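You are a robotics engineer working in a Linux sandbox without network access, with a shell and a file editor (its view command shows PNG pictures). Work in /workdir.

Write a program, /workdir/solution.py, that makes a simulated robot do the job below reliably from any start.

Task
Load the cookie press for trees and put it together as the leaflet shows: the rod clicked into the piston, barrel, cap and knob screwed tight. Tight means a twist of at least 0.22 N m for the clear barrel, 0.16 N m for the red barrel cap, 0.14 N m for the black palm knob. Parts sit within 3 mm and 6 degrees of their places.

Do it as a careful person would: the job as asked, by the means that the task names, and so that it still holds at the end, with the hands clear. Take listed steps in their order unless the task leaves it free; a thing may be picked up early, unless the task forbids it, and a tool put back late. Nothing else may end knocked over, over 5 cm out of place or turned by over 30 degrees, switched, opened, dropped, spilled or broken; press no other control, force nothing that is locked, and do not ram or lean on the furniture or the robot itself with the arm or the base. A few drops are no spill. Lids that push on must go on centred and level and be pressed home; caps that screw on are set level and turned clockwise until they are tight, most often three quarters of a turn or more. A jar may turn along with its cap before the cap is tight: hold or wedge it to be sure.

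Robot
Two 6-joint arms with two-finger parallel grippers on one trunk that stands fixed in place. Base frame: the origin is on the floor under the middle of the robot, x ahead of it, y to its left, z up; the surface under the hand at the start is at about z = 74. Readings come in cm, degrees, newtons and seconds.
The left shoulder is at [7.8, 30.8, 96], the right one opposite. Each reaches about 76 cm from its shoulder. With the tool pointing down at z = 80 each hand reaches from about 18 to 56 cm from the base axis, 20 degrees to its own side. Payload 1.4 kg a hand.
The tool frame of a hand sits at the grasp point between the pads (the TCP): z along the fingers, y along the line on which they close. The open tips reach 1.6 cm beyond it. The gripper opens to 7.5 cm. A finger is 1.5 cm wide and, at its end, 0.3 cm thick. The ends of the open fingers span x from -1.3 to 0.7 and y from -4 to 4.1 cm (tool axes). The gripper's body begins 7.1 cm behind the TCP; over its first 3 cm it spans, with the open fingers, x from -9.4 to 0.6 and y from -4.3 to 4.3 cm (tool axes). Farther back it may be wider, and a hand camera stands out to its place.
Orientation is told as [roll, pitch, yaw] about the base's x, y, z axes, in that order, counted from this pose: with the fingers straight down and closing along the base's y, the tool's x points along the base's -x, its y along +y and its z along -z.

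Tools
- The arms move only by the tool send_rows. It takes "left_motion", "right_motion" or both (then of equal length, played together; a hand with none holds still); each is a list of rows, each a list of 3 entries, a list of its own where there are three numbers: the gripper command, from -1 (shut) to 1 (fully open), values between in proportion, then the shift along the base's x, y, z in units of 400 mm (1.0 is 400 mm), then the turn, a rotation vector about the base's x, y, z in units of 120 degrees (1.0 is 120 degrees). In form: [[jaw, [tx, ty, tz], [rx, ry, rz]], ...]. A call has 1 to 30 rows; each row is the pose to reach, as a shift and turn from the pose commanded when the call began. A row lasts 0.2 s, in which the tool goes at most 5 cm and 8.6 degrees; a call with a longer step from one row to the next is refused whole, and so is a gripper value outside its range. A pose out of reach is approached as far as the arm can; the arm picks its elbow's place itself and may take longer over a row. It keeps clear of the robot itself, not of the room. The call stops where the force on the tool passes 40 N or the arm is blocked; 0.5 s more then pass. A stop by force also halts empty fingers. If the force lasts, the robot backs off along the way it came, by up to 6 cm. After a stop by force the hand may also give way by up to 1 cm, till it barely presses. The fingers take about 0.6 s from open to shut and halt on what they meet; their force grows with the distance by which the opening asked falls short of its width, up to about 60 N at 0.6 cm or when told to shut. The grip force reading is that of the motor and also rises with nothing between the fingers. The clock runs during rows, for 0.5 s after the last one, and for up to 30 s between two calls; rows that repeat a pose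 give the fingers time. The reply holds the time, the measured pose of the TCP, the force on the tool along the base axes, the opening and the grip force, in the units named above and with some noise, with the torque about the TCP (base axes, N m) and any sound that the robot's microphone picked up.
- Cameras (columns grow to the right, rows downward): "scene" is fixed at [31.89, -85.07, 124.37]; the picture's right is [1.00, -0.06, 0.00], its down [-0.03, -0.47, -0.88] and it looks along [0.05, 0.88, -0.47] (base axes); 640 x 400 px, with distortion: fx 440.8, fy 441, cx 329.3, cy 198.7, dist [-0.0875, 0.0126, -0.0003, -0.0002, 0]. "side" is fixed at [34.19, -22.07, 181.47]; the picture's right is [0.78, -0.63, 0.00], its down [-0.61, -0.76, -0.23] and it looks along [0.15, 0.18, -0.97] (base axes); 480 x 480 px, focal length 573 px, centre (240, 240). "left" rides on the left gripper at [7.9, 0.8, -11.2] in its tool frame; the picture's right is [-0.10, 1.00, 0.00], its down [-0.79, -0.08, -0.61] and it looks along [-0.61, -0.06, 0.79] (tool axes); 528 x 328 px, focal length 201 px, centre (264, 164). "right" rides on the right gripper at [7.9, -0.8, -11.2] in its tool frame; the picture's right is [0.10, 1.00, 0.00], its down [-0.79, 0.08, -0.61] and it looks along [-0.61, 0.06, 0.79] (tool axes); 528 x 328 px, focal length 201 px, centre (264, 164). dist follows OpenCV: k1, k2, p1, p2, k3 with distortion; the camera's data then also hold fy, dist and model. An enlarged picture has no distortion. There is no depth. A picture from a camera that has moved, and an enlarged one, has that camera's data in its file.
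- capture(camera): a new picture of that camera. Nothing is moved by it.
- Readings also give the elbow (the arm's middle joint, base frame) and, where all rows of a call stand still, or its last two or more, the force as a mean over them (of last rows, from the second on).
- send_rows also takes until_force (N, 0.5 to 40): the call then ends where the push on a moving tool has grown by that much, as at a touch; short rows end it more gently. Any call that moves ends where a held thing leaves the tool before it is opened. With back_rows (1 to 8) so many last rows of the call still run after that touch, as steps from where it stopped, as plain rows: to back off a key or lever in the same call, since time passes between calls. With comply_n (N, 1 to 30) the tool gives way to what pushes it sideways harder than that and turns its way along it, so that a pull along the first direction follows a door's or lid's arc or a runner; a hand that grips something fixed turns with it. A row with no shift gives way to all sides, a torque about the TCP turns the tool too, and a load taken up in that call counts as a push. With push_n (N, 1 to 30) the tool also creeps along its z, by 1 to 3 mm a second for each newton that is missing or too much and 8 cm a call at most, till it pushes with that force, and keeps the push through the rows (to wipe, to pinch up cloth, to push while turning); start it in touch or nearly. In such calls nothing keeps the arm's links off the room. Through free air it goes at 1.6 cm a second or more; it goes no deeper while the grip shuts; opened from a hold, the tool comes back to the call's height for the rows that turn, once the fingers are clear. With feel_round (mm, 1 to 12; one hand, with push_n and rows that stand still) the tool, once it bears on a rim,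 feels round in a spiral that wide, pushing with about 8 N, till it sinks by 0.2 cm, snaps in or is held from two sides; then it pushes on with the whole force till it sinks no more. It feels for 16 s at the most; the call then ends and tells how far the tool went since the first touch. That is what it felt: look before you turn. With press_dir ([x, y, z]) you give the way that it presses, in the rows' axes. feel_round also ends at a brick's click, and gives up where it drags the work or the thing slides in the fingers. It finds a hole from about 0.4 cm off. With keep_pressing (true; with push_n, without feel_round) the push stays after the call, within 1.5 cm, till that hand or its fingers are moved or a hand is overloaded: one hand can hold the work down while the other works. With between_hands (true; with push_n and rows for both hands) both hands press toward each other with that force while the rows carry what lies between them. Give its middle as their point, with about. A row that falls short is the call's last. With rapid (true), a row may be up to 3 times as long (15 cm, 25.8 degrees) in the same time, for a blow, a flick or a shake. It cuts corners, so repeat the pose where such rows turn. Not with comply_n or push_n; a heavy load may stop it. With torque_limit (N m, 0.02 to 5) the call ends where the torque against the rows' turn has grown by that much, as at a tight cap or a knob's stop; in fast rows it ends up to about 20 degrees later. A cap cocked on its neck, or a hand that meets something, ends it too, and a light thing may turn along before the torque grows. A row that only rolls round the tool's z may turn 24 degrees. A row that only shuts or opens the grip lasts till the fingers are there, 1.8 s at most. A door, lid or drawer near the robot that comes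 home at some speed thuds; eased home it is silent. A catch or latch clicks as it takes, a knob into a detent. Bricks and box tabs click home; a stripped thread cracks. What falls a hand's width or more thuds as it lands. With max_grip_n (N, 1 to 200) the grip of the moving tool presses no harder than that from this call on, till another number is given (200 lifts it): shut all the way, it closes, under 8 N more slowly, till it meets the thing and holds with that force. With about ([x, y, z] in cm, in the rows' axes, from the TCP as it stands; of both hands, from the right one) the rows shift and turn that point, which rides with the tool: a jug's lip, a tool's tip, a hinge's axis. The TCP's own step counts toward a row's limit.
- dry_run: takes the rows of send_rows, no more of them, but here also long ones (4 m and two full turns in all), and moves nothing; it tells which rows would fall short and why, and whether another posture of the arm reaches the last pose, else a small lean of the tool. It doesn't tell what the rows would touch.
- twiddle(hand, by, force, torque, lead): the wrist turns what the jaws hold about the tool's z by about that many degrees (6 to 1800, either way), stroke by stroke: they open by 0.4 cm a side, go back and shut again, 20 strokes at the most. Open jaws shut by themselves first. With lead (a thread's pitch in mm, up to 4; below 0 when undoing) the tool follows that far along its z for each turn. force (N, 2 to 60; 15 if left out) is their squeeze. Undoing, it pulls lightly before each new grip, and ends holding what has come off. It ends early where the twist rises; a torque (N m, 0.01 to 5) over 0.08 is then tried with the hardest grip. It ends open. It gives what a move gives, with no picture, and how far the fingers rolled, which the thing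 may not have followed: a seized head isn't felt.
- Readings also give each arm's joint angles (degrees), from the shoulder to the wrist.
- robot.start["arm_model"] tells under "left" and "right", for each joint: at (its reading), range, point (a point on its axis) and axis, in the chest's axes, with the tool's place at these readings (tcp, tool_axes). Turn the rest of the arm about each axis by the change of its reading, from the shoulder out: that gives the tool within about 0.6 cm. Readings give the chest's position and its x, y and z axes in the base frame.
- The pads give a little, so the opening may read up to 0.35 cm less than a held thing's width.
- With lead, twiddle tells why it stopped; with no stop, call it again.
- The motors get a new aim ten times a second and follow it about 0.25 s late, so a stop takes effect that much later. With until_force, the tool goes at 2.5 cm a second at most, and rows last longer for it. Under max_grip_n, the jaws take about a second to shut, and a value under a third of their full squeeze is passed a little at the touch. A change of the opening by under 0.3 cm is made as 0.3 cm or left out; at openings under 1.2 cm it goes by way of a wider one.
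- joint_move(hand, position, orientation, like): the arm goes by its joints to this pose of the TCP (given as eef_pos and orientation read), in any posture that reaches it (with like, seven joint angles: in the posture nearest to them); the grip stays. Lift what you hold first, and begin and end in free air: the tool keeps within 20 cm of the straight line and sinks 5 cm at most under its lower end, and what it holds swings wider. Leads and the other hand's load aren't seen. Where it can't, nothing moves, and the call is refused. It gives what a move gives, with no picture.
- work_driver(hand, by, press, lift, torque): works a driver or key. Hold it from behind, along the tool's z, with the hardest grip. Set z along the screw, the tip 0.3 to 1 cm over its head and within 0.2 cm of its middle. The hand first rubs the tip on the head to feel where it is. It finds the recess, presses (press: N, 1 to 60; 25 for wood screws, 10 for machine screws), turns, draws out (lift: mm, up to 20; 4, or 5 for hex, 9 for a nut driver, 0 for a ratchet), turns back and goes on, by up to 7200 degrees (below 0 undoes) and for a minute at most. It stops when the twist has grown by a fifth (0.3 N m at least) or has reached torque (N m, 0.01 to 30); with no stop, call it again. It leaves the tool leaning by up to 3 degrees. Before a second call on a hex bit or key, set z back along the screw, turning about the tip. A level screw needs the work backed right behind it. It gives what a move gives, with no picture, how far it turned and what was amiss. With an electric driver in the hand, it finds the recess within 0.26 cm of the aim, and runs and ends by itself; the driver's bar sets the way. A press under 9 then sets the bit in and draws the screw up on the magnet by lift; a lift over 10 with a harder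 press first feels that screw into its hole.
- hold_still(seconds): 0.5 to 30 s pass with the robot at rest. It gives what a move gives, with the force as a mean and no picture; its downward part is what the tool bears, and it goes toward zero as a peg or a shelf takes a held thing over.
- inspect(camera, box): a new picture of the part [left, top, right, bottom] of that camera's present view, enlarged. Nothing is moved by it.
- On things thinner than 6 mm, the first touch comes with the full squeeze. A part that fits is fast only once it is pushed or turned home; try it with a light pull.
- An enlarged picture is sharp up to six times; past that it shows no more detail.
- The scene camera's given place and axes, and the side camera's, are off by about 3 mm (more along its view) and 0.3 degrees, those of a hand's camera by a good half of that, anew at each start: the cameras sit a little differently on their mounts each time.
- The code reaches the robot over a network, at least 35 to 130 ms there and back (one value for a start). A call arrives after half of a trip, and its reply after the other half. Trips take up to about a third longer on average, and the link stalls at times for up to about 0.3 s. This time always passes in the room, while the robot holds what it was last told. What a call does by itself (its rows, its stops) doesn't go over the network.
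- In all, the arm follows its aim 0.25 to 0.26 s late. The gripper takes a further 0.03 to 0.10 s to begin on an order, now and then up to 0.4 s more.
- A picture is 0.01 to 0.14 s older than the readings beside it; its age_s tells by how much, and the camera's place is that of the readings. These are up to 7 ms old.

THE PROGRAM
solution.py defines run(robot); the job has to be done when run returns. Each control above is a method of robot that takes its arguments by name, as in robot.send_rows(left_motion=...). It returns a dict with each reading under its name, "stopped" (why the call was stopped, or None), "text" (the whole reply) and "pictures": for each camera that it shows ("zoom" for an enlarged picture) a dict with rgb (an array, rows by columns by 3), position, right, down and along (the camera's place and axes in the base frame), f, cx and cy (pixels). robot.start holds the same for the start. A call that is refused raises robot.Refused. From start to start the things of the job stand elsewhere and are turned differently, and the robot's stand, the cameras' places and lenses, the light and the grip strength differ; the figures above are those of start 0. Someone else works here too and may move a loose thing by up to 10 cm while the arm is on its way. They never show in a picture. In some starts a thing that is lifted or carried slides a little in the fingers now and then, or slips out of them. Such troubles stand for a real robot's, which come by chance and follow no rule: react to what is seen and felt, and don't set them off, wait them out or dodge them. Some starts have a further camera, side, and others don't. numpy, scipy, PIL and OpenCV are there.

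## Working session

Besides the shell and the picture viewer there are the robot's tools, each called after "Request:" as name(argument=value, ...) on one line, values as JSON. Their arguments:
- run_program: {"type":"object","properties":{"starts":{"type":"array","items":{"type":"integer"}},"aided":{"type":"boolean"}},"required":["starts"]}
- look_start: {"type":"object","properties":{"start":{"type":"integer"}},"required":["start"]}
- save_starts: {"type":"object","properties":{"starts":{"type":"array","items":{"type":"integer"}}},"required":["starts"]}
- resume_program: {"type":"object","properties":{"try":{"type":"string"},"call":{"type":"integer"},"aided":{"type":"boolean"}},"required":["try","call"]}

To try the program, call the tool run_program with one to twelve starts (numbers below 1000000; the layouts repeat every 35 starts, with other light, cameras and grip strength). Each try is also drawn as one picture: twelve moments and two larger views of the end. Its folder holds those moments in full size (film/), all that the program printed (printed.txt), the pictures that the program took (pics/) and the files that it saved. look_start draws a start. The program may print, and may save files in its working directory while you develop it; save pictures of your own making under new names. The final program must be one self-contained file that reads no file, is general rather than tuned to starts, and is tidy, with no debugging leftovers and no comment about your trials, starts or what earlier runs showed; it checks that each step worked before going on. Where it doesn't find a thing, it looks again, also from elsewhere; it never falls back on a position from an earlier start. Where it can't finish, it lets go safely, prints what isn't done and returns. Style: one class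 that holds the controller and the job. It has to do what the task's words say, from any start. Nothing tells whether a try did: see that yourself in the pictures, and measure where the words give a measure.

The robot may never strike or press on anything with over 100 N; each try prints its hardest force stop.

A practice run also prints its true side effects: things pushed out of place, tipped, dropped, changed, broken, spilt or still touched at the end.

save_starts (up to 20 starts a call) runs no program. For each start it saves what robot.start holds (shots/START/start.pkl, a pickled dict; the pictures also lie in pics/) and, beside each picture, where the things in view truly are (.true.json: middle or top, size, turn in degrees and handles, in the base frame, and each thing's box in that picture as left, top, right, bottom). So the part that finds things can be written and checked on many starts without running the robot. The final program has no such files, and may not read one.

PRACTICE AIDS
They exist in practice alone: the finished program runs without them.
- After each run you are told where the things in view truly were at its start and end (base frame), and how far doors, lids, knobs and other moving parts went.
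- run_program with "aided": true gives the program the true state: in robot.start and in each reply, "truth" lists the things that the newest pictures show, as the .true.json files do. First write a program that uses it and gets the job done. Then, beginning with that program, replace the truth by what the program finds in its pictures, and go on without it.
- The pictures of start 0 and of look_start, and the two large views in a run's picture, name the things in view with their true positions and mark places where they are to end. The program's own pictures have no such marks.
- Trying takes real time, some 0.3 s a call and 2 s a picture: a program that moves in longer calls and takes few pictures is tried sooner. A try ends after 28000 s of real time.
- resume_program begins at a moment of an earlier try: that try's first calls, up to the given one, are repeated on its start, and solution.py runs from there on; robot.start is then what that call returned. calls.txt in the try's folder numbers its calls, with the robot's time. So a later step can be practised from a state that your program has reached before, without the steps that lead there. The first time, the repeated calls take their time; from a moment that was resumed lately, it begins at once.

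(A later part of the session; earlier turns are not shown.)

```bash
cd /workdir; cat src/p3_space.py src/p5a_route.py
```

```text
# ---------------------------------------------------------------- room to move

def hand_spheres(opening):
    """Spheres (x, y, z, radius) that fill the gripper, in the tool's frame."""
    spheres = [(x, y, -8.3, 1.3) for x in (-8.2, -5.6, -3.2, -0.6) for y in (-4, -2, 0, 2, 4)]
    spheres += [(x, y, -6.3, 0.9) for x in (-8.5, -0.2) for y in (-2.4, -1.2, 0, 1.2, 2.4)]
    spheres += [(-4.4, 0, z, 3.3) for z in (-11.5, -14, -16.6, -19)]
    spheres += [(x, 0, -12, 1) for x in (0, 2, 4, 6)] + [(8.9, y, -11.9, 1.6) for y in (-0.6, 0.6)]
    for z in (1.45, 0.8, 0, -1, -2, -3, -4, -5, -6.5):
        back = np.interp(z, [-5, -4, -2, 0, TIP], [-9.5, -6.8, -3.8, -2, -0.5])
        r = np.interp(z, [-5, TIP], [1.1, 0.15])
        for x in np.linspace(back + r, 0.7 - r, int(2 - back / 1.4)):
            spheres += [(x, side * (opening / 2 + r), z, r) for side in (1, -1)]
    return np.array(spheres)


def grounding(p, R, opening):
    """How far tool poses are raised to keep the fingertips just off the table."""
    corners = np.array([(x, side * opening / 2, TIP) for x in (-0.5, 0.7) for side in (1, -1)])
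    return np.clip(TABLE_Z + 0.15 - p[..., 2] - (R[..., 2, :] @ corners.T).min(-1), 0, 0.9)


def way_out(R):
    """The steepest way up on which the fingers of a tool so turned keep to their planes."""
    return unit(UP - R[..., 1] * R[..., 2:, 1])


def body_spheres(shape, pose):
    """Small spheres all round a body."""
    rim = (shape.radius - 0.3) * heading(np.arange(10) * np.pi / 5)
    heights = np.linspace(0.15, shape.height - 0.15, int(2 + shape.height / 2))
    points = (rim + heights[:, None, None] * UP).reshape(-1, 3)
    return np.c_[points @ pose[1].T + pose[0], np.full(len(points), 0.3)]


def read_spheres(arm, angles, carried):
    """Centres and radii of the spheres on the tool and along the links, for many joint readings,
    as the robot believes them to be."""
    chain = linkage(arm, angles)
    _, shoulder, elbow, knuckle, wrist, _ = np.moveaxis(chain.points, -2, 0)
    links = [elbow + share * (knuckle - elbow) for share in np.linspace(0, 1, 6)]
    links += [elbow + share * (shoulder - elbow) for share in (0.4, 0.6)] + [wrist + 6.5 * chain.axes[:, 4]]
    centres = np.concatenate([chain.p[:, None] + carried[:, :3] @ chain.R.transpose(0, 2, 1),
                              np.stack(links, 1)], 1)
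    return centres, np.r_[carried[:, 3], [4.3] * len(links)]


def arm_spheres(arm, angles, carried):
    """The same spheres where they truly are."""
    centres, radii = read_spheres(arm, angles + joint_errors(arm, angles)[0], carried)
    return (centres - arm.foot) @ turn(arm.error[21:]).T + arm.foot + arm.error[18:21], radii


def gaps_to(spheres, centres, radii):
    """The least gap between the spheres of an arm that stands and each of many sets of spheres."""
    apart, nearest = cKDTree(spheres[0][0]).query(centres, distance_upper_bound=14)
    return (apart - np.r_[spheres[1], 0][nearest] - radii).min(1)


def box(centre, axes, half):
    return Record(centre=np.array(centre, float), axes=axes, half=np.array(half, float))


def bulk(shape, pose):
    return box(middle(shape, pose), pose[1], shape.half)


def distance(solid, points):
    """Signed distance from a box, or from a cylinder if it has only two half sizes."""
    local = abs((points - solid.centre) @ solid.axes)
    if len(solid.half) == 2:
        local = np.stack([np.hypot(local[..., 0], local[..., 1]), local[..., 2]], -1)
    over = local - solid.half
    return np.sqrt((np.maximum(over, 0) ** 2).sum(-1)) + np.minimum(over.max(-1), 0)


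def least_gaps(solid, centres, radii):
    """The least gap, up to 5 cm, between a solid and each of many sets of spheres."""
    near = np.square(centres - solid.centre).sum(-1) < (np.linalg.norm(solid.half) + 5 + radii) ** 2
    gaps = np.full(near.shape, 5.0)
    gaps[near] = distance(solid, centres[near]) - radii[near.nonzero()[1]]
    return gaps.min(1)


# The robot keeps its hands out of these parts of itself.
TRUNK = [box([0, 0, 82.7], np.eye(3), [17, 43.7, 3.5]), box([0, 0, 90], np.eye(3), [7, 7, 70])]
PEDESTALS = [box([6, y, 94], np.eye(3), [6.5, 9]) for y in (-30, 30)]
TRUNK_BLOCK = slab((0, -13.5, 13.5, -40, 40), (89.5, -13.5, 13.5, -40, 40))


def other_hand(hand):
    return HANDS[1 - HANDS.index(hand)]


def station(hand, x, y, z, yaw, tilt):
    """A tool pose, given for the left hand with its angles in degrees, and mirrored for the right."""
    side = 1 if hand == "left" else -1
    return np.array([x, side * y, z], float), turn(side * yaw * DEG * UP) @ turn([0, -tilt * DEG, 0]) @ TOOL_DOWN


HOME = (26, 38, 106, 10, 20)
LOOKOUTS = [(27, 26, 100, -10, 0), (36, 24, 106, -15, 30), (36, 10, 104, -20, 16), (42, 36, 100, 10, 12),
            (32, 22, 98, -80, 0)]


def gripped(height, depth, tilt):
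    """A part's pose in the tool's frame. Its axis at this height lies so deep beyond the TCP, and
    the tool leans from straight down that axis by the tilt, in degrees, camera side down."""
    R = TOOL_DOWN @ turn([0, tilt * DEG, 0])
    return depth * UP - height * R[:, 2], R


def holds(height, depth, *tilts):
    return [gripped(height, depth, tilt) for tilt in tilts]


def spun(pose, grip, angles):
    """Tool poses for a grip, given in a part's frame, turned by these angles about its axis."""
    spins = pose[1] @ turn(np.outer(angles, UP))
    return pose[0] + spins @ grip[0], spins @ grip[1]


SPINS = np.arange(-180, 180, 7.5) * DEG


def best(plans):
    return max((plan for plan in plans if plan.merit > -np.inf), key=lambda plan: plan.merit, default=None)


def widest_arc(free, doors):
    """The widest unbroken run of free spins that has a door, which is a spin with a merit."""
    labels = ndimage.label(free)[0]
    runs = [labels == label for label in set(labels[free & (doors > -np.inf)])]
    return best(Record(merit=np.ptp(SPINS[run]), arc=SPINS[run][[0, -1]], door=SPINS[run][doors[run].argmax()])
                for run in runs if np.ptp(SPINS[run]) > 35 * DEG)


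# ---------------------------------------------------------------- what goes where

def fitting(guide, entry, seat, width, squeeze, good, spare=(), rim=None, two_way=False):
    """A part goes in along the axis of its guide, meets it with its foot at the entry height and
    comes to rest at the seat. It is so wide where it is held. With the good holds it can be
    fitted, with the spare ones only moved; the fingers have to stay above the rim."""
    return Record(guide=guide, entry=entry, seat=seat, width=width, squeeze=squeeze, good=good,
                  spare=good + list(spare), rim=rim, two_way=two_way)


FITS = {
    "ring": fitting(None, 0, 0, 5.9, 30, holds(1.8, 0.6, 0, 15, 30, -15), holds(2.2, 0.6, 42)),
    "disc": fitting("ring", 2.6, 1.2, 5.0, 20, holds(0.15, 1.3, 0) + holds(0.15, 1.1, 15, 30),
                    holds(0.15, 1.0, 42), rim=2.6, two_way=True),
    "barrel": fitting("ring", 2.6, 2.1, 5.05, 35, holds(7.5, 0.3, 60, 45, 70),
                      holds(7.5, 0.3, -45, -60) + holds(5, 0.3, 90) + holds(2.5, 0.3, 120, 135, -120),
                      two_way=True),
    "dough": fitting("barrel", 10, 0, 4.1, 3, holds(6.2, 1.6, 0, 15) + holds(6.6, 1, 30, 45, -45),
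                     holds(3.8, 0.5, 60, 90, -60, -90), rim=10, two_way=True),
    "piston": fitting("barrel", 10, 7.6, 1.9, 25, holds(1, 1.6, 0) + holds(1.3, 1.3, 15, 30),
                      holds(1.6, 1.1, 42), rim=9.4),
    "rod": fitting("piston", 2.2, 0.8, 1.1, 60,
                   holds(8, 0.5, 0, 15, 30, -20) + holds(8, 1.2, 45, 60, -60)),
    "cap": fitting("rod", 11, 1.0, 5.9, 40, holds(0.55, 1.5, -13), holds(0.9, 1.1, 0, 15, 30, 42)),
    "collar": fitting("rod", 11, 2.5, 2.1, 20,
                      holds(1.2, 1.4, 0, -15) + holds(1.4, 1.2, 15, 30) + holds(1.2, 1.1, 55, -55),
                      holds(1.5, 1, 42), rim=5.4, two_way=True),
    "knob": fitting("rod", 11, 10.5, 4.05, 40, holds(1.9, 0.8, 15, 0, 30), holds(1.9, 0.7, 42)),
}


def thread(base, seat, pitch, turns, hold, twist, steadied, steadying, hoists):
    """A part screws down to the seat on its base, and is tight when the wrist feels this twist, in
    N m. For that the other hand steadies a part lower down with one of the holds given, for which
    the stack is hoisted by one of the pairs of a rise and a pull towards the turning arm."""
    return Record(base=base, seat=seat, pitch=pitch, turns=turns, grip=invert(hold), twist=twist,
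                  steadied=steadied, steadying=steadying, hoists=hoists)


BY_THE_RING = "ring", holds(1.4, 0.7, -68, -78), [(rise, pull) for rise in (7.5, 9.5, 12) for pull in (0, 5, 10)]
THREADS = {
    "barrel": thread("ring", 1.5, 0.2, 3.1, gripped(9, 0, 0), 0.38, *BY_THE_RING),
    "cap": thread("barrel", 8.8, 0.2, 3, gripped(0.55, 1.5, -13), 0.3, *BY_THE_RING),
    "knob": thread("rod", 9.82, 0.13, 5.9, gripped(1.9, 0.8, 15), 0.18,
                   "rod", holds(7, 0.9, -72, -65, -80), [(0, 0)]),
}

    # ---- keeping clear

    def carried(self, hand, opening=None):
        """The spheres of a gripper and of what it holds, in the tool's frame."""
        back = invert(self.pose(hand))
        load = [body_spheres(SHAPES[name], compose(back, self.pose(name))) for name in self.stack(hand)]
        return np.vstack([hand_spheres(self.arms[hand].opening if opening is None else opening)] + load)

    def clearance(self, hand, path, carried, ignore=()):
        """The least gap that the arm leaves to its surroundings at each of these joint readings."""
        arm, other = self.arms[hand], self.arms[other_hand(hand)]
        (centres, radii), believed = arm_spheres(arm, path, carried), read_spheres(arm, path, carried)[0]
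        gaps = [2 * (centres[..., 2] - radii - TABLE_Z).min(1)]
        gaps += [least_gaps(bulk(SHAPES[name], self.pose(name)), centres, radii) for name in self.parts()
                 if name not in ignore and self.root(name) != hand]
        gaps += [least_gaps(solid, believed, radii) for solid in TRUNK]
        gaps += [least_gaps(solid, believed[:, :len(carried)], carried[:, 3]) for solid in PEDESTALS]
        if other_hand(hand) not in ignore:
            gaps.append(gaps_to(arm_spheres(other, other.angles[None], hand_spheres(other.opening)), centres, radii))
        return np.min(gaps, 0)

    def leeway(self, hand, angles, spare):
        """How far joint readings stay from the ends of their ranges and of the reach, in degrees."""
        low, high = self.arms[hand].limits.T
        return np.minimum(np.minimum(angles - low, high - angles).min(-1) / DEG, 6 * (spare - 0.4))

    def route(self, hand, goal):
        """The joint readings on a short way to the goal that keeps well clear of everything."""
        arm, start = self.arms[hand], self.pose(hand)
        low, high = arm.limits.T + [[3 * DEG], [-3 * DEG]]
        low[2] = 15 * DEG
        carried, end = self.carried(hand), self.line(hand, goal, goal, 1)[0]
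        best = None
        for lift, inward in ((None, 0), (0, 0), (4, 0), (8, 0), (13, 0), (19, 0), (6, 8), (13, 8),
                             (20, 8), (13, 16), (24, 16)):
            stops = [arm.angles, end]
            if lift is not None:
                height = max(start[0][2], goal[0][2]) + lift
                tops = [shifted(pose, (height - pose[0][2]) * UP
                                + inward * unit((arm.foot - pose[0]) * [1, 1, 0]))
                        for pose in (start, goal)]
                over = np.vstack([self.line(hand, start, tops[0], 4)[1:],
                                  self.line(hand, tops[1], goal, 4)[:-1]])
                stops[1:1] = np.clip(over, low, high)
            path = np.vstack([np.linspace(a, b, int(abs(b - a).max() / (2.5 * DEG)) + 1, endpoint=False)
                              for a, b in zip(stops, stops[1:])] + [end])
            gaps = self.clearance(hand, path, carried)
            gone = np.r_[0, np.cumsum(np.linalg.norm(np.diff(linkage(arm, path).p, axis=0), axis=1))]
            wanted = np.minimum(np.minimum(gaps[0] + gone / 4, gaps[-1] + (gone[-1] - gone) / 4), 3)
            lack = np.maximum(wanted - gaps, 0).max()
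            cost = gone[-1] + 40 * lack + 1000 * (gaps.min() < min(0.5, gaps[0] - 0.1, gaps[-1] - 0.1))
            if best is None or cost < best[0]:
                best = cost, path
            if lack < 0.05:
                break
        if best[0] > 1000:
            raise Trouble(f"the {hand} arm finds no free way")
        return best[1]

    def travel(self, hand, goal):
        arm = self.arms[hand]
        if not self.follow(hand, self.route(hand, goal), 3.5 if arm.held else 4.7):
            raise Trouble(f"the {hand} arm was stopped on its way")
        if abs(arm.aim - arm.angles).max() > DEG:
            arm.aim = arm.angles

    def park(self, hand):
        """Takes an idle hand out of the way, to its own side."""
        home = station(hand, *HOME)
        if np.linalg.norm(self.pose(hand)[0] - home[0]) > 4:
            self.travel(hand, home)

    def retreat(self, hand):
        """Backs a hand away from whatever is round its fingers."""
        p, R = self.pose(hand)
        if R[2, 2] > -0.6 and not self.arms[hand].held and self.gap_at(p) < 1 and p[2] > TABLE_Z + 5:
            return self.shift(hand, -7 * R[:, 2])
        spheres = self.carried(hand)
        lowest = p[2] + (spheres[:, :3] @ R[2] - spheres[:, 3]).min()
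        near = [bulk(SHAPES[name], self.pose(name)) for name in self.parts()
                if self.root(name) != hand and not SHAPES[name].flat]
        tops = [solid.centre[2] + solid.half[0] * np.hypot(*solid.axes[:2, 2]) + solid.half[1] * abs(solid.axes[2, 2])
                for solid in near if np.linalg.norm((solid.centre - p)[:2]) < 6]
        rise = max(tops + [TABLE_Z + 2]) + 2 - lowest
        return rise < 0.5 or self.shift(hand, rise * UP)
```

```bash
cd /workdir; cat src/p4_core.py
```

```text
# ---------------------------------------------------------------- the controller and the job

class CookiePress:
    """Finds the parts, keeps track of them and puts the press together with both arms."""

    def __init__(self, robot):
        self.robot = robot
        self.cov = np.zeros((0, 0))
        self.table = np.zeros(GRID.shape[:2], bool)
        self.fallen, self.last_seen = set(), {}
        self.unproven = {}  # things that have been seen from one place only, and that place
        self.random, self.variety = np.random.default_rng(0), 0  # to plan otherwise after a failure
        self.barrel_top = np.zeros(3)  # the way its upper end points, once that has been felt
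        self.site, self.turns_left = None, {}
        self.arms, self.frames = {}, {}
        for hand in HANDS:
            arm = arm_geometry(robot.start["arm_model"][hand], robot.start["chest position"])
            arm.error, arm.slot = ARM_TYPICAL.copy(), self.new_slot(ARM_SPREAD)
            arm.angles, arm.jaw, arm.held = None, 1.0, None
            self.arms[hand] = arm
        self.note(robot.start)
        for arm in self.arms.values():
            arm.aim = arm.angles
        for camera, picture in robot.start["pictures"].items():
            view = as_view(picture)
            if camera in HANDS:
                mount = compose(invert(self.arms[camera].read), view.pose)
                self.add(camera + " camera", camera, mount, [0.18] * 3 + [0.2 * DEG] * 3)
            else:
                self.add(camera + " camera", None, view.pose, [0.4] * 3 + [0.3 * DEG] * 3)
            frame = self.frames[camera + " camera"]
            frame.mount, frame.view = frame.pose, view

    # ---- the filter

    def new_slot(self, spread):
        size = len(self.cov)
        self.cov = np.pad(self.cov, (0, len(spread)))
        self.cov[size:, size:] = np.diag(np.square(spread))
        return slice(size, len(self.cov))

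    def add(self, name, parent, pose, spread):
        """Starts to track a frame afresh; its pose and spread are given in its parent's frame."""
        slot = self.frames[name].slot if name in self.frames else self.new_slot(spread)
        self.cov[slot], self.cov[:, slot] = 0, 0
        self.frames[name] = Record(parent=parent, pose=pose, slot=slot, shape=SHAPES.get(name))
        self.loosen(name, spread)

    def forget(self, name):
        """Stops tracking a thing."""
        self.attach(name, None)
        self.frames[name].shape = None

    def lose(self, name):
        """A thing is no longer where it was thought to be, but it is likely to be near."""
        if name not in self.unproven:
            self.last_seen[name] = self.pose(name)[0]
        self.forget(name)

    def loosen(self, name, spread):
        slot = self.frames[name].slot
        self.cov[slot, slot] += np.diag(np.square(spread))

    def locate(self, name):
        """A frame's pose in the room, and how small changes of the filter's state move it."""
        jacobian = np.zeros((6, len(self.cov)))
        if name is None:
            return (np.zeros(3), np.eye(3)), jacobian
        if name in HANDS:
            arm = self.arms[name]
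            pose, jacobian[:, arm.slot] = true_tool(arm, arm.angles)
            return pose, jacobian
        frame = self.frames[name]
        base, jacobian = self.locate(frame.parent)
        pose = compose(base, frame.pose)
        jacobian = lever(pose[0] - base[0]) @ jacobian
        jacobian[:, frame.slot] += both(base[1])
        return pose, jacobian

    def pose(self, name):
        return self.locate(name)[0]

    def root(self, name):
        """The part at the bottom of a part's stack, or the hand that holds that stack."""
        parent = self.frames[name].parent if name in self.frames else None
        return self.root(parent) if parent else name

    def bottom(self, name):
        """The part at the bottom of a part's stack."""
        parent = self.frames[name].parent
        return self.bottom(parent) if parent in SHAPES else name

    def relation(self, name, other):
        """How the filter's state moves a frame against another one, in the room's axes."""
        (pose, jacobian), (base, base_jacobian) = self.locate(name), self.locate(other)
        return jacobian - lever(pose[0] - base[0]) @ base_jacobian

    def attach(self, name, parent):
        """From now on the frame moves with this parent."""
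        frame, base = self.frames[name], self.pose(parent)
        change = np.eye(len(self.cov))
        change[frame.slot] = both(base[1].T) @ self.relation(name, parent)
        frame.pose, frame.parent = compose(invert(base), self.pose(name)), parent
        self.cov = change @ self.cov @ change.T

    def correct(self, rows, values, noise):
        """Takes in the measurement that rows times the state's error comes to these values."""
        gain = np.linalg.solve(rows @ self.cov @ rows.T + noise, rows @ self.cov).T
        self.cov = self.cov - gain @ rows @ self.cov
        self.cov = (self.cov + self.cov.T) / 2
        change = gain @ values
        for arm in self.arms.values():
            arm.error += change[arm.slot]
        for frame in self.frames.values():
            frame.pose = nudged(frame.pose, change[frame.slot])

    def note(self, reply):
        """Keeps a reply's readings; the play in an arm that has moved is partly new."""
        self.reading = reply
        for hand, arm in self.arms.items():
            R = Rotation.from_euler("xyz", reply[hand + "_orientation"], degrees=True).as_matrix()
            arm.read = np.array(reply[hand + "_eef_pos"], float), R @ TOOL_DOWN
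            arm.opening = reply[hand + "_gripper_width"]
            arm.force = np.array(reply[hand + "_contact_force"], float)
            arm.torque = np.array(reply[hand + "_wrist_torque"], float)
            angles, before = solve_joints(arm, *arm.read)[0], arm.angles
            moved = 0 if before is None else abs(angles - before).max()
            if moved > 0.15 * DEG:
                play = arm.slot.start + np.arange(12, 18)
                kept = 0.92 * np.exp(-moved / (20 * DEG))
                arm.error[12:18] *= kept
                self.cov[play] *= kept
                self.cov[:, play] *= kept
                self.cov[play, play] += (1 - kept ** 2) * PLAY ** 2
            arm.angles = angles

    # ---- looking

    def parts(self):
        """The things whose places are known."""
        return [name for name, frame in self.frames.items() if frame.shape
                and (self.root(name) in HANDS or self.frames[self.root(name)].shape)]

    def stack(self, name):
        """A part and all that is joined to it."""
        return [other for other in self.parts() if self.root(other) == self.root(name)]

    def hidden(self, eye, points, name):
        """Which points other parts or the robot hide from the eye."""
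        covered = pierced(TRUNK_BLOCK, points, eye)
        for other in self.parts():
            if other != name:
                p, R = self.pose(other)
                covered |= blocked(SHAPES[other], (points - p) @ R, (eye - p) @ R)
        for hand, arm in self.arms.items():
            p, R = self.pose(hand)
            local, local_eye = (points - p) @ R, (eye - p) @ R
            covered |= pierced(PALM, local, local_eye) | pierced(WRIST, local, local_eye)
            for mirror in ([1, 1, 1], [1, -1, 1]):
                inner = [0, arm.opening / 2, 0]
                covered |= pierced(FINGER, local * mirror - inner, local_eye * mirror - inner)
            joints = linkage(arm, arm.angles).points
            covered |= grazed(np.linspace(joints[:4], joints[1:5], 7).reshape(-1, 3), 4.5, points, eye)
        return covered

    def snap(self, camera, window=None):
        """A new picture, whole or of a window, placed where its camera truly is."""
        if window is None:
            picture = self.robot.capture(camera=camera)["pictures"][camera]
        else:
            picture = self.robot.inspect(camera=camera, box=window)["pictures"]["zoom"]
        view = as_view(picture)
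        view.camera = camera + " camera"
        if camera in HANDS:
            read = compose(view.pose, invert(self.frames[view.camera].mount))
            self.arms[camera].angles = solve_joints(self.arms[camera], *read)[0]
        view.pose = self.pose(view.camera)
        return view

    def close_up(self, camera, name):
        """An enlarged picture of a part, or None if the camera can't see enough of it."""
        view, pose = self.frames[camera + " camera"].view, self.pose(name)
        view.pose = self.pose(camera + " camera")
        edges = visible_outline(view, SHAPES[name], pose,
                                lambda points: self.hidden(view.pose[0], points, name), 120)
        if edges.share < 0.35:
            return None
        relation, model = self.relation(name, camera + " camera"), edge_model(view, edges, pose)
        motion = model.motion[..., :6] @ relation
        margin = 2 + 2.5 * np.sqrt(dot(motion @ self.cov, motion).mean(0))
        offsets = model.pixels - view.centre
        pixels = view.centre + offsets * (1 + view.bulge * dot(offsets, offsets)[:, None] / view.f ** 2)
        low, high = pixels.min(0) - margin, pixels.max(0) + margin
        extra = np.maximum(view.size / 6 - (high - low), 0) / 2
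        window = np.r_[np.maximum(low - extra, 0), np.minimum(high + extra, view.size)]
        return self.snap(camera, [int(round(edge)) for edge in window])

    def fit(self, view, name):
        """How well a thing fits a picture near its expected place; None if it is out of sight."""
        view.pose, relation = self.pose(view.camera), self.relation(name, view.camera)
        return fit_outline(view, SHAPES[name], self.pose(name), relation @ self.cov @ relation.T,
                           lambda points: self.hidden(view.pose[0], points, name))

    def measure(self, view, name):
        """Corrects the filter by a thing in a picture. False if the picture does not show it
        where it should, None if it is out of sight."""
        fit = self.fit(view, name)
        if fit is None:
            return None
        if fit.support < 0.43 + fit.surprise / 100 + fit.doubt / 20 or name == "disc" and fit.match < 0.2:
            return False
        eye, root = view.pose[0], self.root(name)
        rows, values, noise = as_measurement(fit, self.pose(name)[0] - eye)
        self.correct(rows @ self.relation(name, view.camera), values, noise)
        if np.linalg.norm(self.unproven.get(root, eye) - eye) > 5:
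            del self.unproven[root]
        return True

    def look(self, camera, name):
        view = self.close_up(camera, name)
        return view and self.measure(view, name)

    # ---- moving

    def play(self, hand, poses, start, **options):
        """Sends tool poses, as the arm reads them, as rows counted from the start pose.
        False if the arm is stopped or falls short."""
        arm = self.arms[hand]
        while poses:
            rows = []
            for p, R in poses[:30]:
                shift, spin = (p - start[0]) / 40, turn_vector(R @ start[1].T) / (120 * DEG)
                if np.linalg.norm(spin) > 1.4:
                    break
                rows.append([float(arm.jaw), shift.tolist(), spin.tolist()])
            self.note(self.robot.send_rows(**{hand + "_motion": rows}, **options))
            done = self.mind_aim(hand, [start] + poses[:len(rows)])
            self.mind_load(hand)
            if not done:
                return False
            start, poses = poses[len(rows) - 1], poses[len(rows):]
        return True

    def mind_aim(self, hand, poses):
        """Keeps account of where the arm is told to be. False if it has not got through the poses."""
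        arm, start, end = self.arms[hand], poses[0], poses[-1]
        short = re.search(r"out of reach.*?row (\d+).*?short by ([\d.]+) cm", self.reading["text"])
        if short:
            before, end = poses[int(short[1]) - 1:int(short[1]) + 1]
            end = blend(end, before, min(float(short[2]) / np.linalg.norm(end[0] - before[0] + 1e-6), 1))
        told = linkage(arm, arm.aim)
        arm.aim = solve_joints(arm, told.p + end[0] - start[0], end[1] @ start[1].T @ told.R)[0]
        if self.reading["stopped"]:
            arm.aim = arm.angles
        give = pressing(arm, arm.angles, -UP) - arm.angles
        if (arm.aim - arm.angles) @ (give / GIVE) / (give @ (give / GIVE)) > arm.force[2] + 12:
            arm.aim = arm.angles + arm.force[2] * give  # an overload has made the robot give up its push
        return not (short or self.reading["stopped"])

    def mind_load(self, hand):
        """Notices when a part has left the fingers."""
        arm = self.arms[hand]
        if arm.held and self.reading["stopped"]:
            self.note(self.robot.hold_still(seconds=1))
        if arm.held and arm.opening < 0.75 * arm.width:
            name, arm.held = arm.held, None
            self.lose(name)
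            self.fallen.add(name)
            raise Trouble(f"the {name} slipped out of the {hand} hand")

    def follow(self, hand, path, pace, **options):
        """Goes through closely spaced joint readings by about pace cm a row. False if stopped."""
        arm = self.arms[hand]
        chain = linkage(arm, path)
        start = chain.p[0], chain.R[0]
        turns = np.linalg.norm(turn_vector(chain.R[1:] @ chain.R[:-1].transpose(0, 2, 1)), axis=1)
        steps = np.maximum(np.linalg.norm(np.diff(chain.p, axis=0), axis=1) / pace, turns / (7.5 * DEG))
        progress = np.r_[0, np.cumsum(steps + 1e-9)]
        rows = np.arange(int(progress[-1] + 2.5))
        speed = np.minimum(np.minimum(rows + 1, rows[::-1] + 1) / 2.2, 1)
        marks = np.cumsum(speed) / speed.sum() * progress[-1]
        chain = linkage(arm, np.stack([np.interp(marks, progress, a) for a in path.T], 1))
        return self.play(hand, list(zip(chain.p, chain.R)), start, **options)

    def line(self, hand, start, goal, count=12):
        """Joint readings along the straight way between two true poses."""
        p, R = zip(*(blend(start, goal, share) for share in np.linspace(0, 1, count)))
        return within_reach(self.arms[hand], np.array(p), np.array(R))

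    def glide(self, hand, goal, pace=2.0, **options):
        return self.follow(hand, self.line(hand, self.pose(hand), goal), pace, **options)

    def shift(self, hand, by, pace=2.0, **options):
        return self.glide(hand, shifted(self.pose(hand), by), pace, **options)

    def settle(self, hand, goal, tolerance, vertical=0.4):
        """Works against the joints' friction till the tool is at the goal, or above it if it bears
        on something. Its height counts less."""
        for _ in range(10):
            miss = goal[0] - self.pose(hand)[0]
            if self.arms[hand].force[2] > 5:
                goal = shifted(goal, (0.1 - miss[2]) * UP)
                self.relax(hand)
            elif np.linalg.norm(miss * [1, 1, vertical]) < tolerance:
                break
            self.glide(hand, goal)

    def relax(self, hand):
        """Takes back whatever the arm has been told beyond the place where it is."""
        arm = self.arms[hand]
        if arm.force[2] > 12:
            self.play(hand, [arm.read], arm.read)
        for limit in (0.8, 1.5, 1.5):
            before, slack = arm.angles, arm.angles - arm.aim
            if abs(slack).max() > limit * DEG:
                self.follow(hand, np.linspace(arm.aim, before, 6), 2.5)
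                if (arm.angles - before) @ slack > 0.7 * slack @ slack:
                    arm.aim = arm.angles  # the arm has come along, so it was not pressing

    def push(self, hand, force):
        """Presses straight down with about this force until the hand is relaxed."""
        arm = self.arms[hand]
        return self.follow(hand, np.linspace(arm.aim, pressing(arm, arm.angles, -force * UP), 6), 1.5)

    def set_jaw(self, hand, opening, force=None):
        """Opens or shuts the fingers where the hand stands."""
        arm = self.arms[hand]
        arm.jaw = 2 * min(opening, FULL_OPENING) / FULL_OPENING - 1
        self.play(hand, [arm.read] * 2, arm.read, **({"max_grip_n": force} if force else {}))
```

```bash
cd /workdir; cat src/p2_fit.py; cat dev.py
```

```text
# ---------------------------------------------------------------- pictures

# Ranges of hue in degrees, saturation and brightness.
TINTS = {
    "table": ((200, 232), (0.16, 0.7), (0.14, 0.7)),
    "shade": ((203, 235), (0.3, 0.85), (0.03, 0.7)),
    "red": ((-14, 9), (0.55, 1), (0.12, 1)),
    "orange": ((5, 29), (0.62, 1), (0.12, 1)),
    "yellow": ((32, 58), (0.68, 1), (0.45, 1)),
    "wood": ((24, 50), (0.3, 0.8), (0.15, 0.85)),
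    "tan": ((28, 60), (0.2, 0.7), (0.25, 1)),
    "green": ((90, 185), (0.25, 1), (0.03, 1)),
    "pink": ((-50, -5), (0.2, 0.62), (0.35, 1)),
    "white": ((-90, 270), (0, 0.22), (0.33, 1)),
    "black": ((-90, 270), (0, 1), (0, 0.17)),
    "steel": ((-90, 270), (0, 1), (0, 1)),
    "clear": ((150, 228), (0.04, 0.5), (0.2, 1)),
}


def tinted(colours, tint):
    low, high = np.array(TINTS[tint], np.float32).T
    return ((colours >= low) & (colours <= high)).all(-1)


def colours_of(rgb, f):
    """Hue, saturation and brightness, made brighter where the table round about lies in shadow."""
    colours = cv2.cvtColor(cv2.GaussianBlur(rgb.astype(np.float32) / 255, (0, 0), 0.8), cv2.COLOR_RGB2HSV)
    colours[..., 0] = (colours[..., 0] + 90) % 360 - 90
    table, window = tinted(colours, "shade").astype(np.float32), (int(0.14 * f),) * 2
    light, share = (cv2.blur(cv2.blur(image, window), window) for image in (table * colours[..., 2], table))
    colours[..., 2] = np.minimum(colours[..., 2] * np.maximum(0.25 * (share + 0.03) / (light + 0.01), 1), 1)
    return colours


def as_view(picture):
    """A picture freed of distortion, with its colours, and in tones with even noise."""
    rgb, f = np.asarray(picture["rgb"], np.uint8), picture["f"]
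    centre = np.array([picture["cx"], picture["cy"]]) - 0.5
    distortion = np.array(picture.get("dist", np.zeros(5)), float)
    if distortion.any():
        rgb = cv2.undistort(rgb, np.array([[f, 0, centre[0]], [0, f, centre[1]], UP]), distortion)
    axes = np.stack([picture["right"], picture["down"], picture["along"]], 1)
    return Record(rgb=rgb, f=f, centre=centre, size=np.array(rgb.shape[1::-1]), bulge=distortion[0],
                  pose=(np.array(picture["position"], float), turn(turn_vector(axes))), colours=colours_of(rgb, f),
                  tone=cv2.GaussianBlur(16 * np.sqrt(rgb.astype(np.float32) + 8), (0, 0), 0.8))


def project(view, points):
    local = (points - view.pose[0]) @ view.pose[1]
    return view.centre + view.f * local[..., :2] / np.maximum(local[..., 2:], 0.1)


def framed(view, points, border=3):
    pixels = project(view, points)
    return ((pixels > border) & (pixels < view.size - 1 - border)).all(-1)


def sample(image, pixels):
    """An image's values at the pixels, or at its border for those beyond it."""
    column, row = (np.clip(pixels[..., k] + 0.5, 0, image.shape[1 - k] - 1).astype(int) for k in (0, 1))
    return image[row, column]


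# ---------------------------------------------------------------- fitting outlines to pictures

def nudged(pose, motion):
    return pose[0] + motion[:3], turn(motion[3:6]) @ pose[1]


def visible_outline(view, shape, pose, hidden, count):
    """About so many outline points in the body's frame, less those that can't be seen."""
    points, tangents = outline(shape, (view.pose[0] - pose[0]) @ pose[1], shape.girth / count)
    world = points @ pose[1].T + pose[0]
    seen = framed(view, world) & ~hidden(world)
    return Record(points=points[seen], tangents=tangents[seen], share=seen.sum() / max(len(seen), 1), tint=shape.tint,
                  inner=0.8 * points[seen] + 0.1 * shape.height * UP)


def edge_model(view, edges, pose):
    """Pixels and normals of outline points, and their motion as the body shifts, turns, swells."""
    arms = edges.points @ pose[1].T
    local = (arms + pose[0] - view.pose[0]) @ view.pose[1]
    depth, axes = np.maximum(local[:, 2:], 0.1), view.pose[1].T
    slope = (axes[:2] - (local[:, :2] / depth)[..., None] * axes[2]) * (view.f / depth)[..., None]
    outward = unit(edges.points * [1, 1, 0]) @ pose[1].T
    direction = unit(dot(slope, (edges.tangents @ pose[1].T)[:, None]))
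    return Record(pixels=view.centre + view.f * local[:, :2] / depth,
                  normals=direction[:, ::-1] * [1, -1],
                  inner=project(view, edges.inner @ pose[1].T + pose[0]),
                  motion=np.concatenate([slope, np.cross(arms[:, None], slope),
                                         slope @ outward[..., None]], 2))


def nearest_edges(view, pixels, normals, reach):
    """Offset along each normal to the likeliest edge, and the contrast of that edge."""
    offsets = np.arange(-reach - 1.5, reach + 1.6, 0.5)
    profile = 0
    for side in (-1.5, 0, 1.5):
        at = (pixels + side * normals[:, ::-1] * [1, -1])[:, None] + offsets[:, None] * normals[:, None]
        profile = profile + cv2.remap(view.tone, at.astype(np.float32), None, cv2.INTER_LINEAR,
                                      borderMode=cv2.BORDER_REPLICATE) / 3
    slope = np.linalg.norm(profile[:, 2:] - profile[:, :-2], axis=2)
    before, here, after, offsets = slope[:, :-2], slope[:, 1:-1], slope[:, 2:], offsets[2:-2]
    merit = ((here >= before) & (here > after)) * np.minimum(here, 25)
    best = np.arange(len(pixels)), (merit * np.exp(-1.4 * (offsets / reach) ** 2)).argmax(1)
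    bend = np.minimum(before[best] - 2 * here[best] + after[best], -1e-6)
    return offsets[best[1]] + 0.25 * np.clip((before[best] - after[best]) / bend, -1, 1), merit[best]


def edge_maps(view, blur):
    """How strongly an edge runs near each second pixel, for eight directions of its normal."""
    gx, gy = (cv2.Sobel(view.tone, cv2.CV_32F, *order) / 8 for order in ((1, 0), (0, 1)))
    xx, xy, yy = (cv2.pyrDown(dot(a, b)) for a, b in ((gx, gx), (gx, gy), (gy, gy)))
    maps = []
    for c, s in heading(np.arange(8) * np.pi / 8)[:, :2].astype(np.float32):
        strength = np.sqrt(np.clip(c * c * xx + 2 * c * s * xy + s * s * yy, 0, 64)) / 8
        maps.append(cv2.GaussianBlur(strength, (0, 0), blur / 2) * max(1, blur / 3))
    return np.pad(maps - 0.8 * np.mean(maps, 0), ((0, 0), (1, 1), (1, 1)))


def likely_motions(view, model, tint, prior):
    """A few distinct small motions under which the outline lies near edges round its tint."""
    root = np.linalg.cholesky(prior)
    motion = model.motion[..., :6] @ root
    spread = np.sqrt((motion ** 2).sum((1, 2)).mean())
    if spread < 1.5:
        return [np.zeros(6)]
    random = np.random.default_rng(0)
    maps, matches = edge_maps(view, np.clip(spread / 8, 1.2, 6)), tinted(view.colours, tint)
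    bins = np.round(np.arctan2(*model.normals.T[::-1]) * 8 / np.pi).astype(int) % 8
    draws = 1.4 * random.standard_normal((2500, 6))
    for scatter in (0.4, 0.2, None):
        moves = np.tensordot(draws, motion, (1, 2))
        at = np.clip(((model.pixels + moves) / 2 + 1.5).astype(int), 0, np.array(maps.shape[:0:-1]) - 1)
        merit = (120 * maps[bins, at[..., 1], at[..., 0]].mean(1)
                 + 20 * sample(matches, model.inner + moves).mean(1) - dot(draws, draws) / 2)
        draws = draws[np.argsort(-merit)]
        if scatter:
            draws = np.repeat(draws[:60], 20, 0) + scatter * random.standard_normal((1200, 6))
    across, chosen = dot(motion.transpose(2, 0, 1), model.normals), []
    while len(draws) and len(chosen) < 3:
        chosen.append(root @ draws[0])
        draws = draws[((draws - draws[0]) @ across).std(1) > 2]
    return chosen + [np.zeros(6)]


def refine(view, edges, pose, prior, motion):
    """Pulls the outline onto the nearest edges; tells how well it fits and what it measures."""
    firmness = np.diag([0.0] * 6 + [1 / 0.012 ** 2])
    stiffness = firmness + np.pad(np.linalg.inv(prior), (0, 1))
    motion = np.r_[motion, 0]
    for reach in (7, 5, 4, 3, 2.5):
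        model = edge_model(view, edges, nudged(pose, motion))
        rows = dot(model.motion.transpose(2, 0, 1), model.normals).T
        start = model.pixels + model.normals * rows[:, 6:] * motion[6]
        offsets, contrast = nearest_edges(view, start, model.normals, reach)
        values = offsets + rows @ motion
        for _ in range(4):
            misses = values - rows @ motion
            weights = np.clip(contrast / 8, 0, 1) / (1 + (4 * misses / reach) ** 2) * 150 / len(rows)
            info, pull = rows.T @ (rows * weights[:, None]), rows.T @ (weights * values)
            motion = np.linalg.solve(info + stiffness, pull)
    support = np.mean(np.clip((contrast - 1.5) / 3, 0, 1) * np.exp(-(misses / 1.2) ** 2))
    info = info + firmness
    return Record(motion=motion[:6], support=support, surprise=motion @ stiffness @ motion,
                  doubt=min(np.sqrt(np.trace(prior[:3, :3])), 3),
                  match=tinted(sample(view.colours, model.inner), edges.tint).mean(), share=edges.share,
                  info=info[:6, :6] - np.outer(info[6, :6], info[6, :6]) / info[6, 6],
                  pull=pull[:6] - info[6, :6] * pull[6] / info[6, 6])


def fit_outline(view, shape, pose, prior, hidden):
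    """The best fit of a body near its expected pose, or None if too little of it is in sight."""
    prior = prior + 1e-7 * np.eye(6)
    few = visible_outline(view, shape, pose, hidden, 200)
    if few.share < 0.3:
        return None
    fits = [refine(view, few, pose, prior, motion)
            for motion in likely_motions(view, edge_model(view, few, pose), shape.tint, prior)]
    motion = max(fits, key=lambda fit: 80 * fit.support + 20 * fit.match - fit.surprise / 2).motion
    p, R = nudged(pose, motion)
    many = visible_outline(view, shape, (p, R), hidden, 600)
    edge_on = not (shape.flat or shape.sides) and abs(R[:, 2] @ unit(p - view.pose[0])) < 0.17
    return None if edge_on or many.share < 0.3 else refine(view, many, pose, prior, motion)


def missed(results):
    """Whether some look should have shown a thing and none did."""
    return False in results and True not in results


def as_measurement(fit, sight_line):
    """Rows, values and noise by which a fit measures the body's motion against the camera."""
    strength, directions = np.linalg.eigh(fit.info)
    root, directions = np.sqrt(strength[strength > 0.01]), directions.T[strength > 0.01]
    rows = root[:, None] * directions
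    floor = np.diag([0.01 ** 2] * 3 + [(0.25 * DEG) ** 2] * 3)
    floor[:3, :3] += np.outer(sight_line, sight_line) * 0.002 ** 2
    return rows, directions @ fit.pull / root, np.eye(len(root)) + rows @ floor @ rows.T



# ---------------------------------------------------------------- searching pictures

GRID = np.stack(np.meshgrid(np.arange(14.0, 90), np.arange(-70.0, 71), [TABLE_Z], indexing="ij"), -1)[:, :, 0]


def rests(name, fallen):
    """The ways in which a thing may rest: the height of its middle, and how it is turned."""
    shape = SHAPES[name]
    if name == "leaflet":
        return [(13.3, turn(yaw * DEG * UP) @ turn([60 * DEG, 0, 0])) for yaw in range(-170, -9, 5)]
    if name in ("disc", "star", "heart"):
        return [(height, np.eye(3)) for height in (2.35, 0.15)[:1 + fallen]]
    if name == "rack" or name == "rod" and not fallen:
        return []
    ways = [(shape.height / 2, np.eye(3))]
    if name in ("barrel", "dough") or fallen and name in ("rod", "collar"):
        step = 6 if name == "rod" else 15
        ways += [(shape.radius, along(heading(yaw * DEG))) for yaw in range(0, 180, step)]
    return ways


def silhouette(shape, R, sights):
    """Offsets from a thing's middle to points round its silhouette, for many lines of sight."""
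    if shape.flat:
        return np.tile(outline(shape, None, shape.girth / 30)[0] @ R.T, (len(sights), 1, 1))
    side = unit(np.cross(sights, R[:, 2]))[:, None]
    forward = np.cross(R[:, 2], side) * np.sign(sights @ R[:, 2])[:, None, None]
    angles = np.linspace(0, np.pi, 7)[:, None]
    end = shape.radius * (np.cos(angles) * side - np.sin(angles) * forward) + shape.height / 2 * R[:, 2]
    flanks = np.linspace(-0.3, 0.3, 2 + int(shape.height / 3))[:, None] * shape.height * R[:, 2]
    half = np.concatenate([end, shape.radius * side + flanks], 1)
    return np.concatenate([half, -half], 1)


def likeness(view, shape, centres, R):
    """How much the picture looks as if the thing's middle were at each of these places."""
    sights = unit(centres - view.pose[0])
    rim = silhouette(shape, R, sights)
    out = 0.7 * unit(rim - dot(rim, sights[:, None])[..., None] * sights[:, None])
    inside, outside = (sample(view.colours, project(view, centres[:, None] + offsets)) for offsets in
                       (np.concatenate([rim - 0.6 * out, (0.9 if shape.flat else 0.5) * rim], 1), rim + out))
    own, beyond, table = tinted(inside, shape.tint), tinted(outside, shape.tint), tinted(outside, "table")
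    if shape.tint in ("clear", "steel"):
        level = np.median(outside[..., 2], axis=1, keepdims=True) + 0.02
        own, beyond = (matches & (stands_out(colours, level, shape.tint))
                       for matches, colours in ((own, inside), (beyond, outside)))
    ground = (table | tinted(outside, "wood")).mean(1)
    return own.mean(1) - (0.3 if shape.flat else 0.8) * beyond.mean(1) + np.minimum(ground, 0.5)


def stands_out(colours, level, tint):
    """Clear plastic is paler than the table round it, and steel darker, paler or greyer."""
    ratio = colours[..., 2] / level
    if tint == "clear":
        return ratio > 1.13
    return ((ratio < 0.75) | (ratio > 1.4)) & (colours[..., 1] < 0.6) | (colours[..., 1] < 0.2)


def sightings(view, shape, ways, usable):
    """The places of its middle and the turns at which a picture may show the thing, best first."""
    found, chosen = [], []
    cells = (GRID[::2, ::2] if shape.flat else GRID).reshape(-1, 3)
    for height, R in ways:
        centres = cells[framed(view, cells + height * UP, 0)] + height * UP
        merit = likeness(view, shape, centres, R)
        best = np.argsort(-merit)[:min(1500 // len(ways), (merit > 0.9).sum())]
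        found += [(merit[k], centres[k], R) for k in best[usable(centres[best])]]
    for _, centre, R in sorted(found, key=lambda sighting: -sighting[0]):
        sight = centre - view.pose[0]
        if all(np.linalg.norm(np.cross(sight, unit(other - view.pose[0]))) > 2.5
               or abs(R[:, 2] @ turns[:, 2]) < 0.8 for other, turns in chosen):
            chosen.append((centre, R))
        if len(chosen) == 10:
            break
    return chosen


def grazed(centres, radius, points, eye):
    """Which lines from the points to the eye pass through a sphere round one of the centres."""
    rays, offsets = (eye - points)[:, None], centres - points[:, None]
    nearest = np.clip(dot(offsets, rays) / dot(rays, rays), 0, 1)[..., None] * rays
    return (np.linalg.norm(offsets - nearest, axis=2) < radius).any(1)
import os
os.environ.setdefault('OPENBLAS_NUM_THREADS','1')
import pickle,time,sys,traceback
import numpy as np, cv2
cv2.setNumThreads(1)
import press
from press import *
np.set_printoptions(precision=2,suppress=True,linewidth=170)
NAMES={'foot ring':'ring','green tree disc':'disc','dough log':'dough','white piston':'piston','orange stop collar':'collar','clear barrel':'barrel','steel rod':'rod','red barrel cap':'cap','black palm knob':'knob','yellow star disc':'star','pink heart disc':'heart','white coaster':'coaster','leaflet':'leaflet'}
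def truth_pose(t):
    S=SHAPES[NAMES[t['name']]]; c=np.array(t['centre'],float)
    if t['tilt']>45: ax=heading(np.radians(t['yaw']))
    else: ax=UP; c[2]=t['foot_top_z'][0]+S.height/2
    return c-ax*S.height/2,along(ax)
T0=time.time(); LIMIT=[65]
class TimeUp(Exception): pass
class Proxy:
    def __init__(s,robot,n=0):
        s.r=robot; s.start=robot.start; s.Refused=robot.Refused; s.n=n; s.f=open('log.txt','w',buffering=1); s.truth={}; s.t=robot.start.get('time_s',0)
        s.keep(robot.start)
    def keep(s,r):
        for t in r.get('truth') or []: s.truth[NAMES.get(t['name'],t['name'])]=t
    def log(s,*a): print(*a,file=s.f)
    def __getattr__(s,name):
        def call(**kw):
            if time.time()-T0>60*LIMIT[0]: raise TimeUp()
            try: r=getattr(s.r,name)(**kw)
            except s.Refused as e:
                s.log('REFUSED',name,e); raise
            s.n+=1; s.keep(r); s.t=r.get('time_s',s.t)
            if name not in('capture','inspect'):
                h=kw.get('hand') or ('left' if 'left_motion' in kw else 'right')
                m=kw.get(h+'_motion'); o={k:v for k,v in kw.items() if 'motion' not in k}
                extra={k:v for k,v in r.items() if not k.startswith(('left_','right_','chest')) and 'allow' not in k and k not in('text','pictures','truth','time_s','stopped','stops so far')}
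                if h+'_eef_pos' in r:
                    s.log('#%d t%.0f %s %s'%(s.n,s.t,name[:4],h[0]),('n%d j%.2f d%s'%(len(m),m[-1][0],np.array(m[-1][1])*40) if m else ''),o or '','p',r[h+'_eef_pos'],'F',r[h+'_contact_force'],'T',r[h+'_wrist_torque'],'w',r[h+'_gripper_width'],'g',r[h+'_grasp_force'],r['stopped'] or '',extra or '')
                if os.environ.get('VERB') or s.__dict__.get('verbose'): s.log('    TEXT',[l for l in r['text'].split('\n') if not l.startswith(('left','right','chest','time_s','truth'))])
            return r
        return call
class Dev(press.CookiePress):
    overlays=True
    def __init__(s,robot):
        super().__init__(Proxy(robot)); os.makedirs('ov',exist_ok=True)
    @classmethod
    def resume(cls,robot,path):
        s=cls.__new__(cls); d=pickle.load(open(path,'rb')); n=d.pop('_n'); s.__dict__.update(d); s.robot=Proxy(robot,n); os.makedirs('ov',exist_ok=True)
        for k,f in s.frames.items(): f.shape=f.shape and SHAPES.get(k)
        return s
    def log(s,*a): s.robot.log(*a)
    def checkpoint(s,tag,quiet=False):
        d={k:v for k,v in s.__dict__.items() if k not in('robot','last_fit')}; d['_n']=s.robot.n
        pickle.dump(d,open('ck_%s.pkl'%tag,'wb')); s.log('CHECKPOINT',tag,'call',s.robot.n)
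    def from_truth(s):
        for n,t in s.robot.truth.items():
            if n in SHAPES and n!='leaflet': s.add(n,None,truth_pose(t),[.06,.06,.02,.002,.002,.02])
        if 'rod' in s.frames: s.add('holder',None,(s.pose('rod')[0]-.6*UP,np.eye(3)),[.1,.1,.02,.002,.002,.02])
    def rest(s,name,p,R,doubt): s.add(name,None,(p,R),[doubt,doubt,.03,.004,.004,doubt/5*(abs(R[2,2])<.5)])
    def show(s,name):
        p,R=s.pose(name); t=s.robot.truth.get(name); c=p+R[:,2]*SHAPES[name].height/2
        return '%s c%s tilt %.1f'%(name,c,angle_between(R[:,2],UP)/DEG)+(' true %s tilt %s yaw %s'%(t['centre'],t['tilt'],t['yaw']) if t else '')
    def draw(s,view,names,tag):
        im=view.rgb.copy(); view.pose=s.pose(view.camera)
        for name in names:
            pose=s.pose(name); e=visible_outline(view,SHAPES[name],pose,lambda p:s.hidden(view.pose[0],p,name),260)
            for x,y in np.round(project(view,e.points@pose[1].T+pose[0])).astype(int): im[y:y+1,x:x+1]=(0,255,0) if name!='disc' else (255,0,255)
        cv2.putText(im,tag,(3,im.shape[0]-6),0,.45,(255,255,0),1)
        cv2.imwrite('ov/%03d_%s.png'%(s.robot.n,names[0] if names else 'x'),im[...,::-1])
    def fit(s,view,name):
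        s.last_fit=super().fit(view,name); return s.last_fit
    def measure(s,view,name):
        t=time.process_time(); ok=super().measure(view,name); f=s.last_fit
        if f is None: return ok
        tag='%s %s '%(view.camera[:5],name)+('none' if f is None else 'sup %.2f sur %.0f m%.1f sh%.1f'%(f.support,f.surprise,f.match,f.share))+('' if ok else ' REJECT')
        s.log('  @%d'%s.robot.n,tag,'' if f is None else 'd%s r%s'%(f.motion[:3],f.motion[3:]/DEG),s.show(name),'%.2fs'%(time.process_time()-t))
        if s.overlays:
            old=s.frames[name].pose
            if not ok and f is not None:
                base=s.pose(s.frames[name].parent); s.frames[name].pose=compose(invert(base),nudged(s.pose(name),f.motion))
            s.draw(view,[name],tag); s.frames[name].pose=old
        return ok
def tool(yaw,tilt=0):
    return turn(UP*yaw*DEG)@turn([0,-tilt*DEG,0])@TOOL_DOWN
class Job(Dev):
    """the production job with logs and a checkpoint before each step"""
    def attempt(s,title,step,*a):
        k=s.__dict__.setdefault('k',0); s.checkpoint('%d'%k,quiet=True); s.log('STEP',k,title,'t%.0f wall %.0f'%(s.robot.t,(time.time()-T0)/60)); s.k=k+1
        def logged(*a):
            try: step(*a)
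            except (Trouble,s.robot.Refused) as e:
                s.log('TROUBLE',e,'|',' < '.join('%s:%d'%(f.name,f.lineno) for f in traceback.extract_tb(e.__traceback__)[:0:-1])); raise
        return super().attempt(title,logged,*a)
    def steps(s):
        return super().steps()[s.__dict__.get('k',0):s.__dict__.get('until',99)]
    def take(s,name,plan):
        s.log('TAKE',name,plan.hand,'merit %.1f'%plan.merit,'tool z',(s.pose(name)[1]@plan.grip[1])[:,2]); super().take(name,plan)
    def regrip(s,hand,name,spin):
        s.log('REGRIP',name,hand,'%.0f'%(spin/DEG)); super().regrip(hand,name,spin)
        T=s.robot.truth
        if T: s.log('  YAWS',*['%s y%s z%s xy%s|'%(n,T[n]['yaw'],T[n]['foot_top_z'][0],T[n]['centre'][:2]) for n in (name,THREADS[name].base) if n in T],'est h %.2f'%s.height(name,THREADS[name].base))
    def forget(s,name):
        if sys._getframe(1).f_code.co_name not in('rating','seek'): s.log('FORGET',name,sys._getframe(1).f_code.co_name)
        super().forget(name)
    def set_down(s,hand,goal):
        s.log('SETDOWN',s.arms[hand].held,hand,goal[0],goal[1][:,2]); super().set_down(hand,goal)
    def mind_ends(s):
        s.log('ENDS h %.2f'%s.height('barrel','ring'),s.show('barrel')); super().mind_ends()
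    def wiggle(s,hand,fit,depth):
        s.log('WIGGLE',s.arms[hand].held,'h %.2f'%s.height(s.arms[hand].held,fit.guide)); r=super().wiggle(hand,fit,depth); s.log('WIGGLED',r,'h %.2f'%s.height(s.arms[hand].held,fit.guide)); return r
    def tighten(s,hand,name,arc):
        s.log('TIGHTEN',name); r=super().tighten(hand,name,arc); s.log('TIGHTENED',name,r); return r
    def last_stroke(s,name,plan):
        s.log('LAST',name,plan.hand,'arc',plan.arc/DEG,'last',plan.last/DEG,'hoist',plan.hoist,'helper spin %.0f'%(plan.steadying[1]/DEG)); return super().last_stroke(name,plan)
    def play(s,hand,poses,start,**o):
        r=super().play(hand,poses,start,**o); a=s.arms[hand]; e=linkage(a,a.aim).p-a.read[0]
        if not r: s.log('SHORT',[l for l in s.reading['text'].split('\n') if not l.startswith(('left','right','chest','time_s','truth'))][:3])
        if np.linalg.norm(e)>1.3+np.linalg.norm(a.force)/3: s.log('STALE',hand,e,a.force)
        return r
    def fetch(s,name,goal):
        s.log('FETCH',name); return super().fetch(name,goal)
    def main(s):
        try: s.work()
        except Exception: s.log('CRASH',traceback.format_exc()); print('CRASH',traceback.format_exc()[-300:])
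        s.log('END t%.0f calls %d'%(s.robot.t,s.robot.n))
def which(robot):
    import glob
    v=lambda d:np.r_[d['left_eef_pos'],d['right_eef_pos'],d['pictures']['scene']['position']]
    D={int(f.split('/')[-2]):np.linalg.norm(v(pickle.load(open(f,'rb')))-v(robot.start)) for f in glob.glob('/workdir/shots/*/start.pkl')}
    return min(D,key=D.get)
class Dropper(Job):
    """lets the named parts go in the middle of a carry, once each"""
    drops=()
    def follow(s,hand,path,pace,**o):
        a=s.arms[hand]; who=[f.name for f in traceback.extract_stack()[-4:]]
        if a.held in s.drops and 'bring' in who and 'travel' in who and len(s.stack(hand))==1:
            s.drops=[d for d in s.drops if d!=a.held]; s.log('INJECT',a.held); raw=s.robot.r; rng=np.random.default_rng(s.robot.n)
            class Once:
                Refused=raw.Refused
                def __getattr__(_,n): return getattr(raw,n)
                def send_rows(_,**kw):
                    s.robot.r=raw; m=kw[hand+'_motion']; k=int(len(m)*rng.uniform(.1,.5)); m=m[:k+3]
                    for r in m[k:]: r[0]=min(1.,(a.width+.7)/3.75-1)
                    m+=[[-1.]+m[-1][1:]]*5; r=raw.send_rows(**{hand+'_motion':m[:30]}); r['stopped']='injected'; return r
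            s.robot.r=Once()
        return super().follow(hand,path,pace,**o)
```

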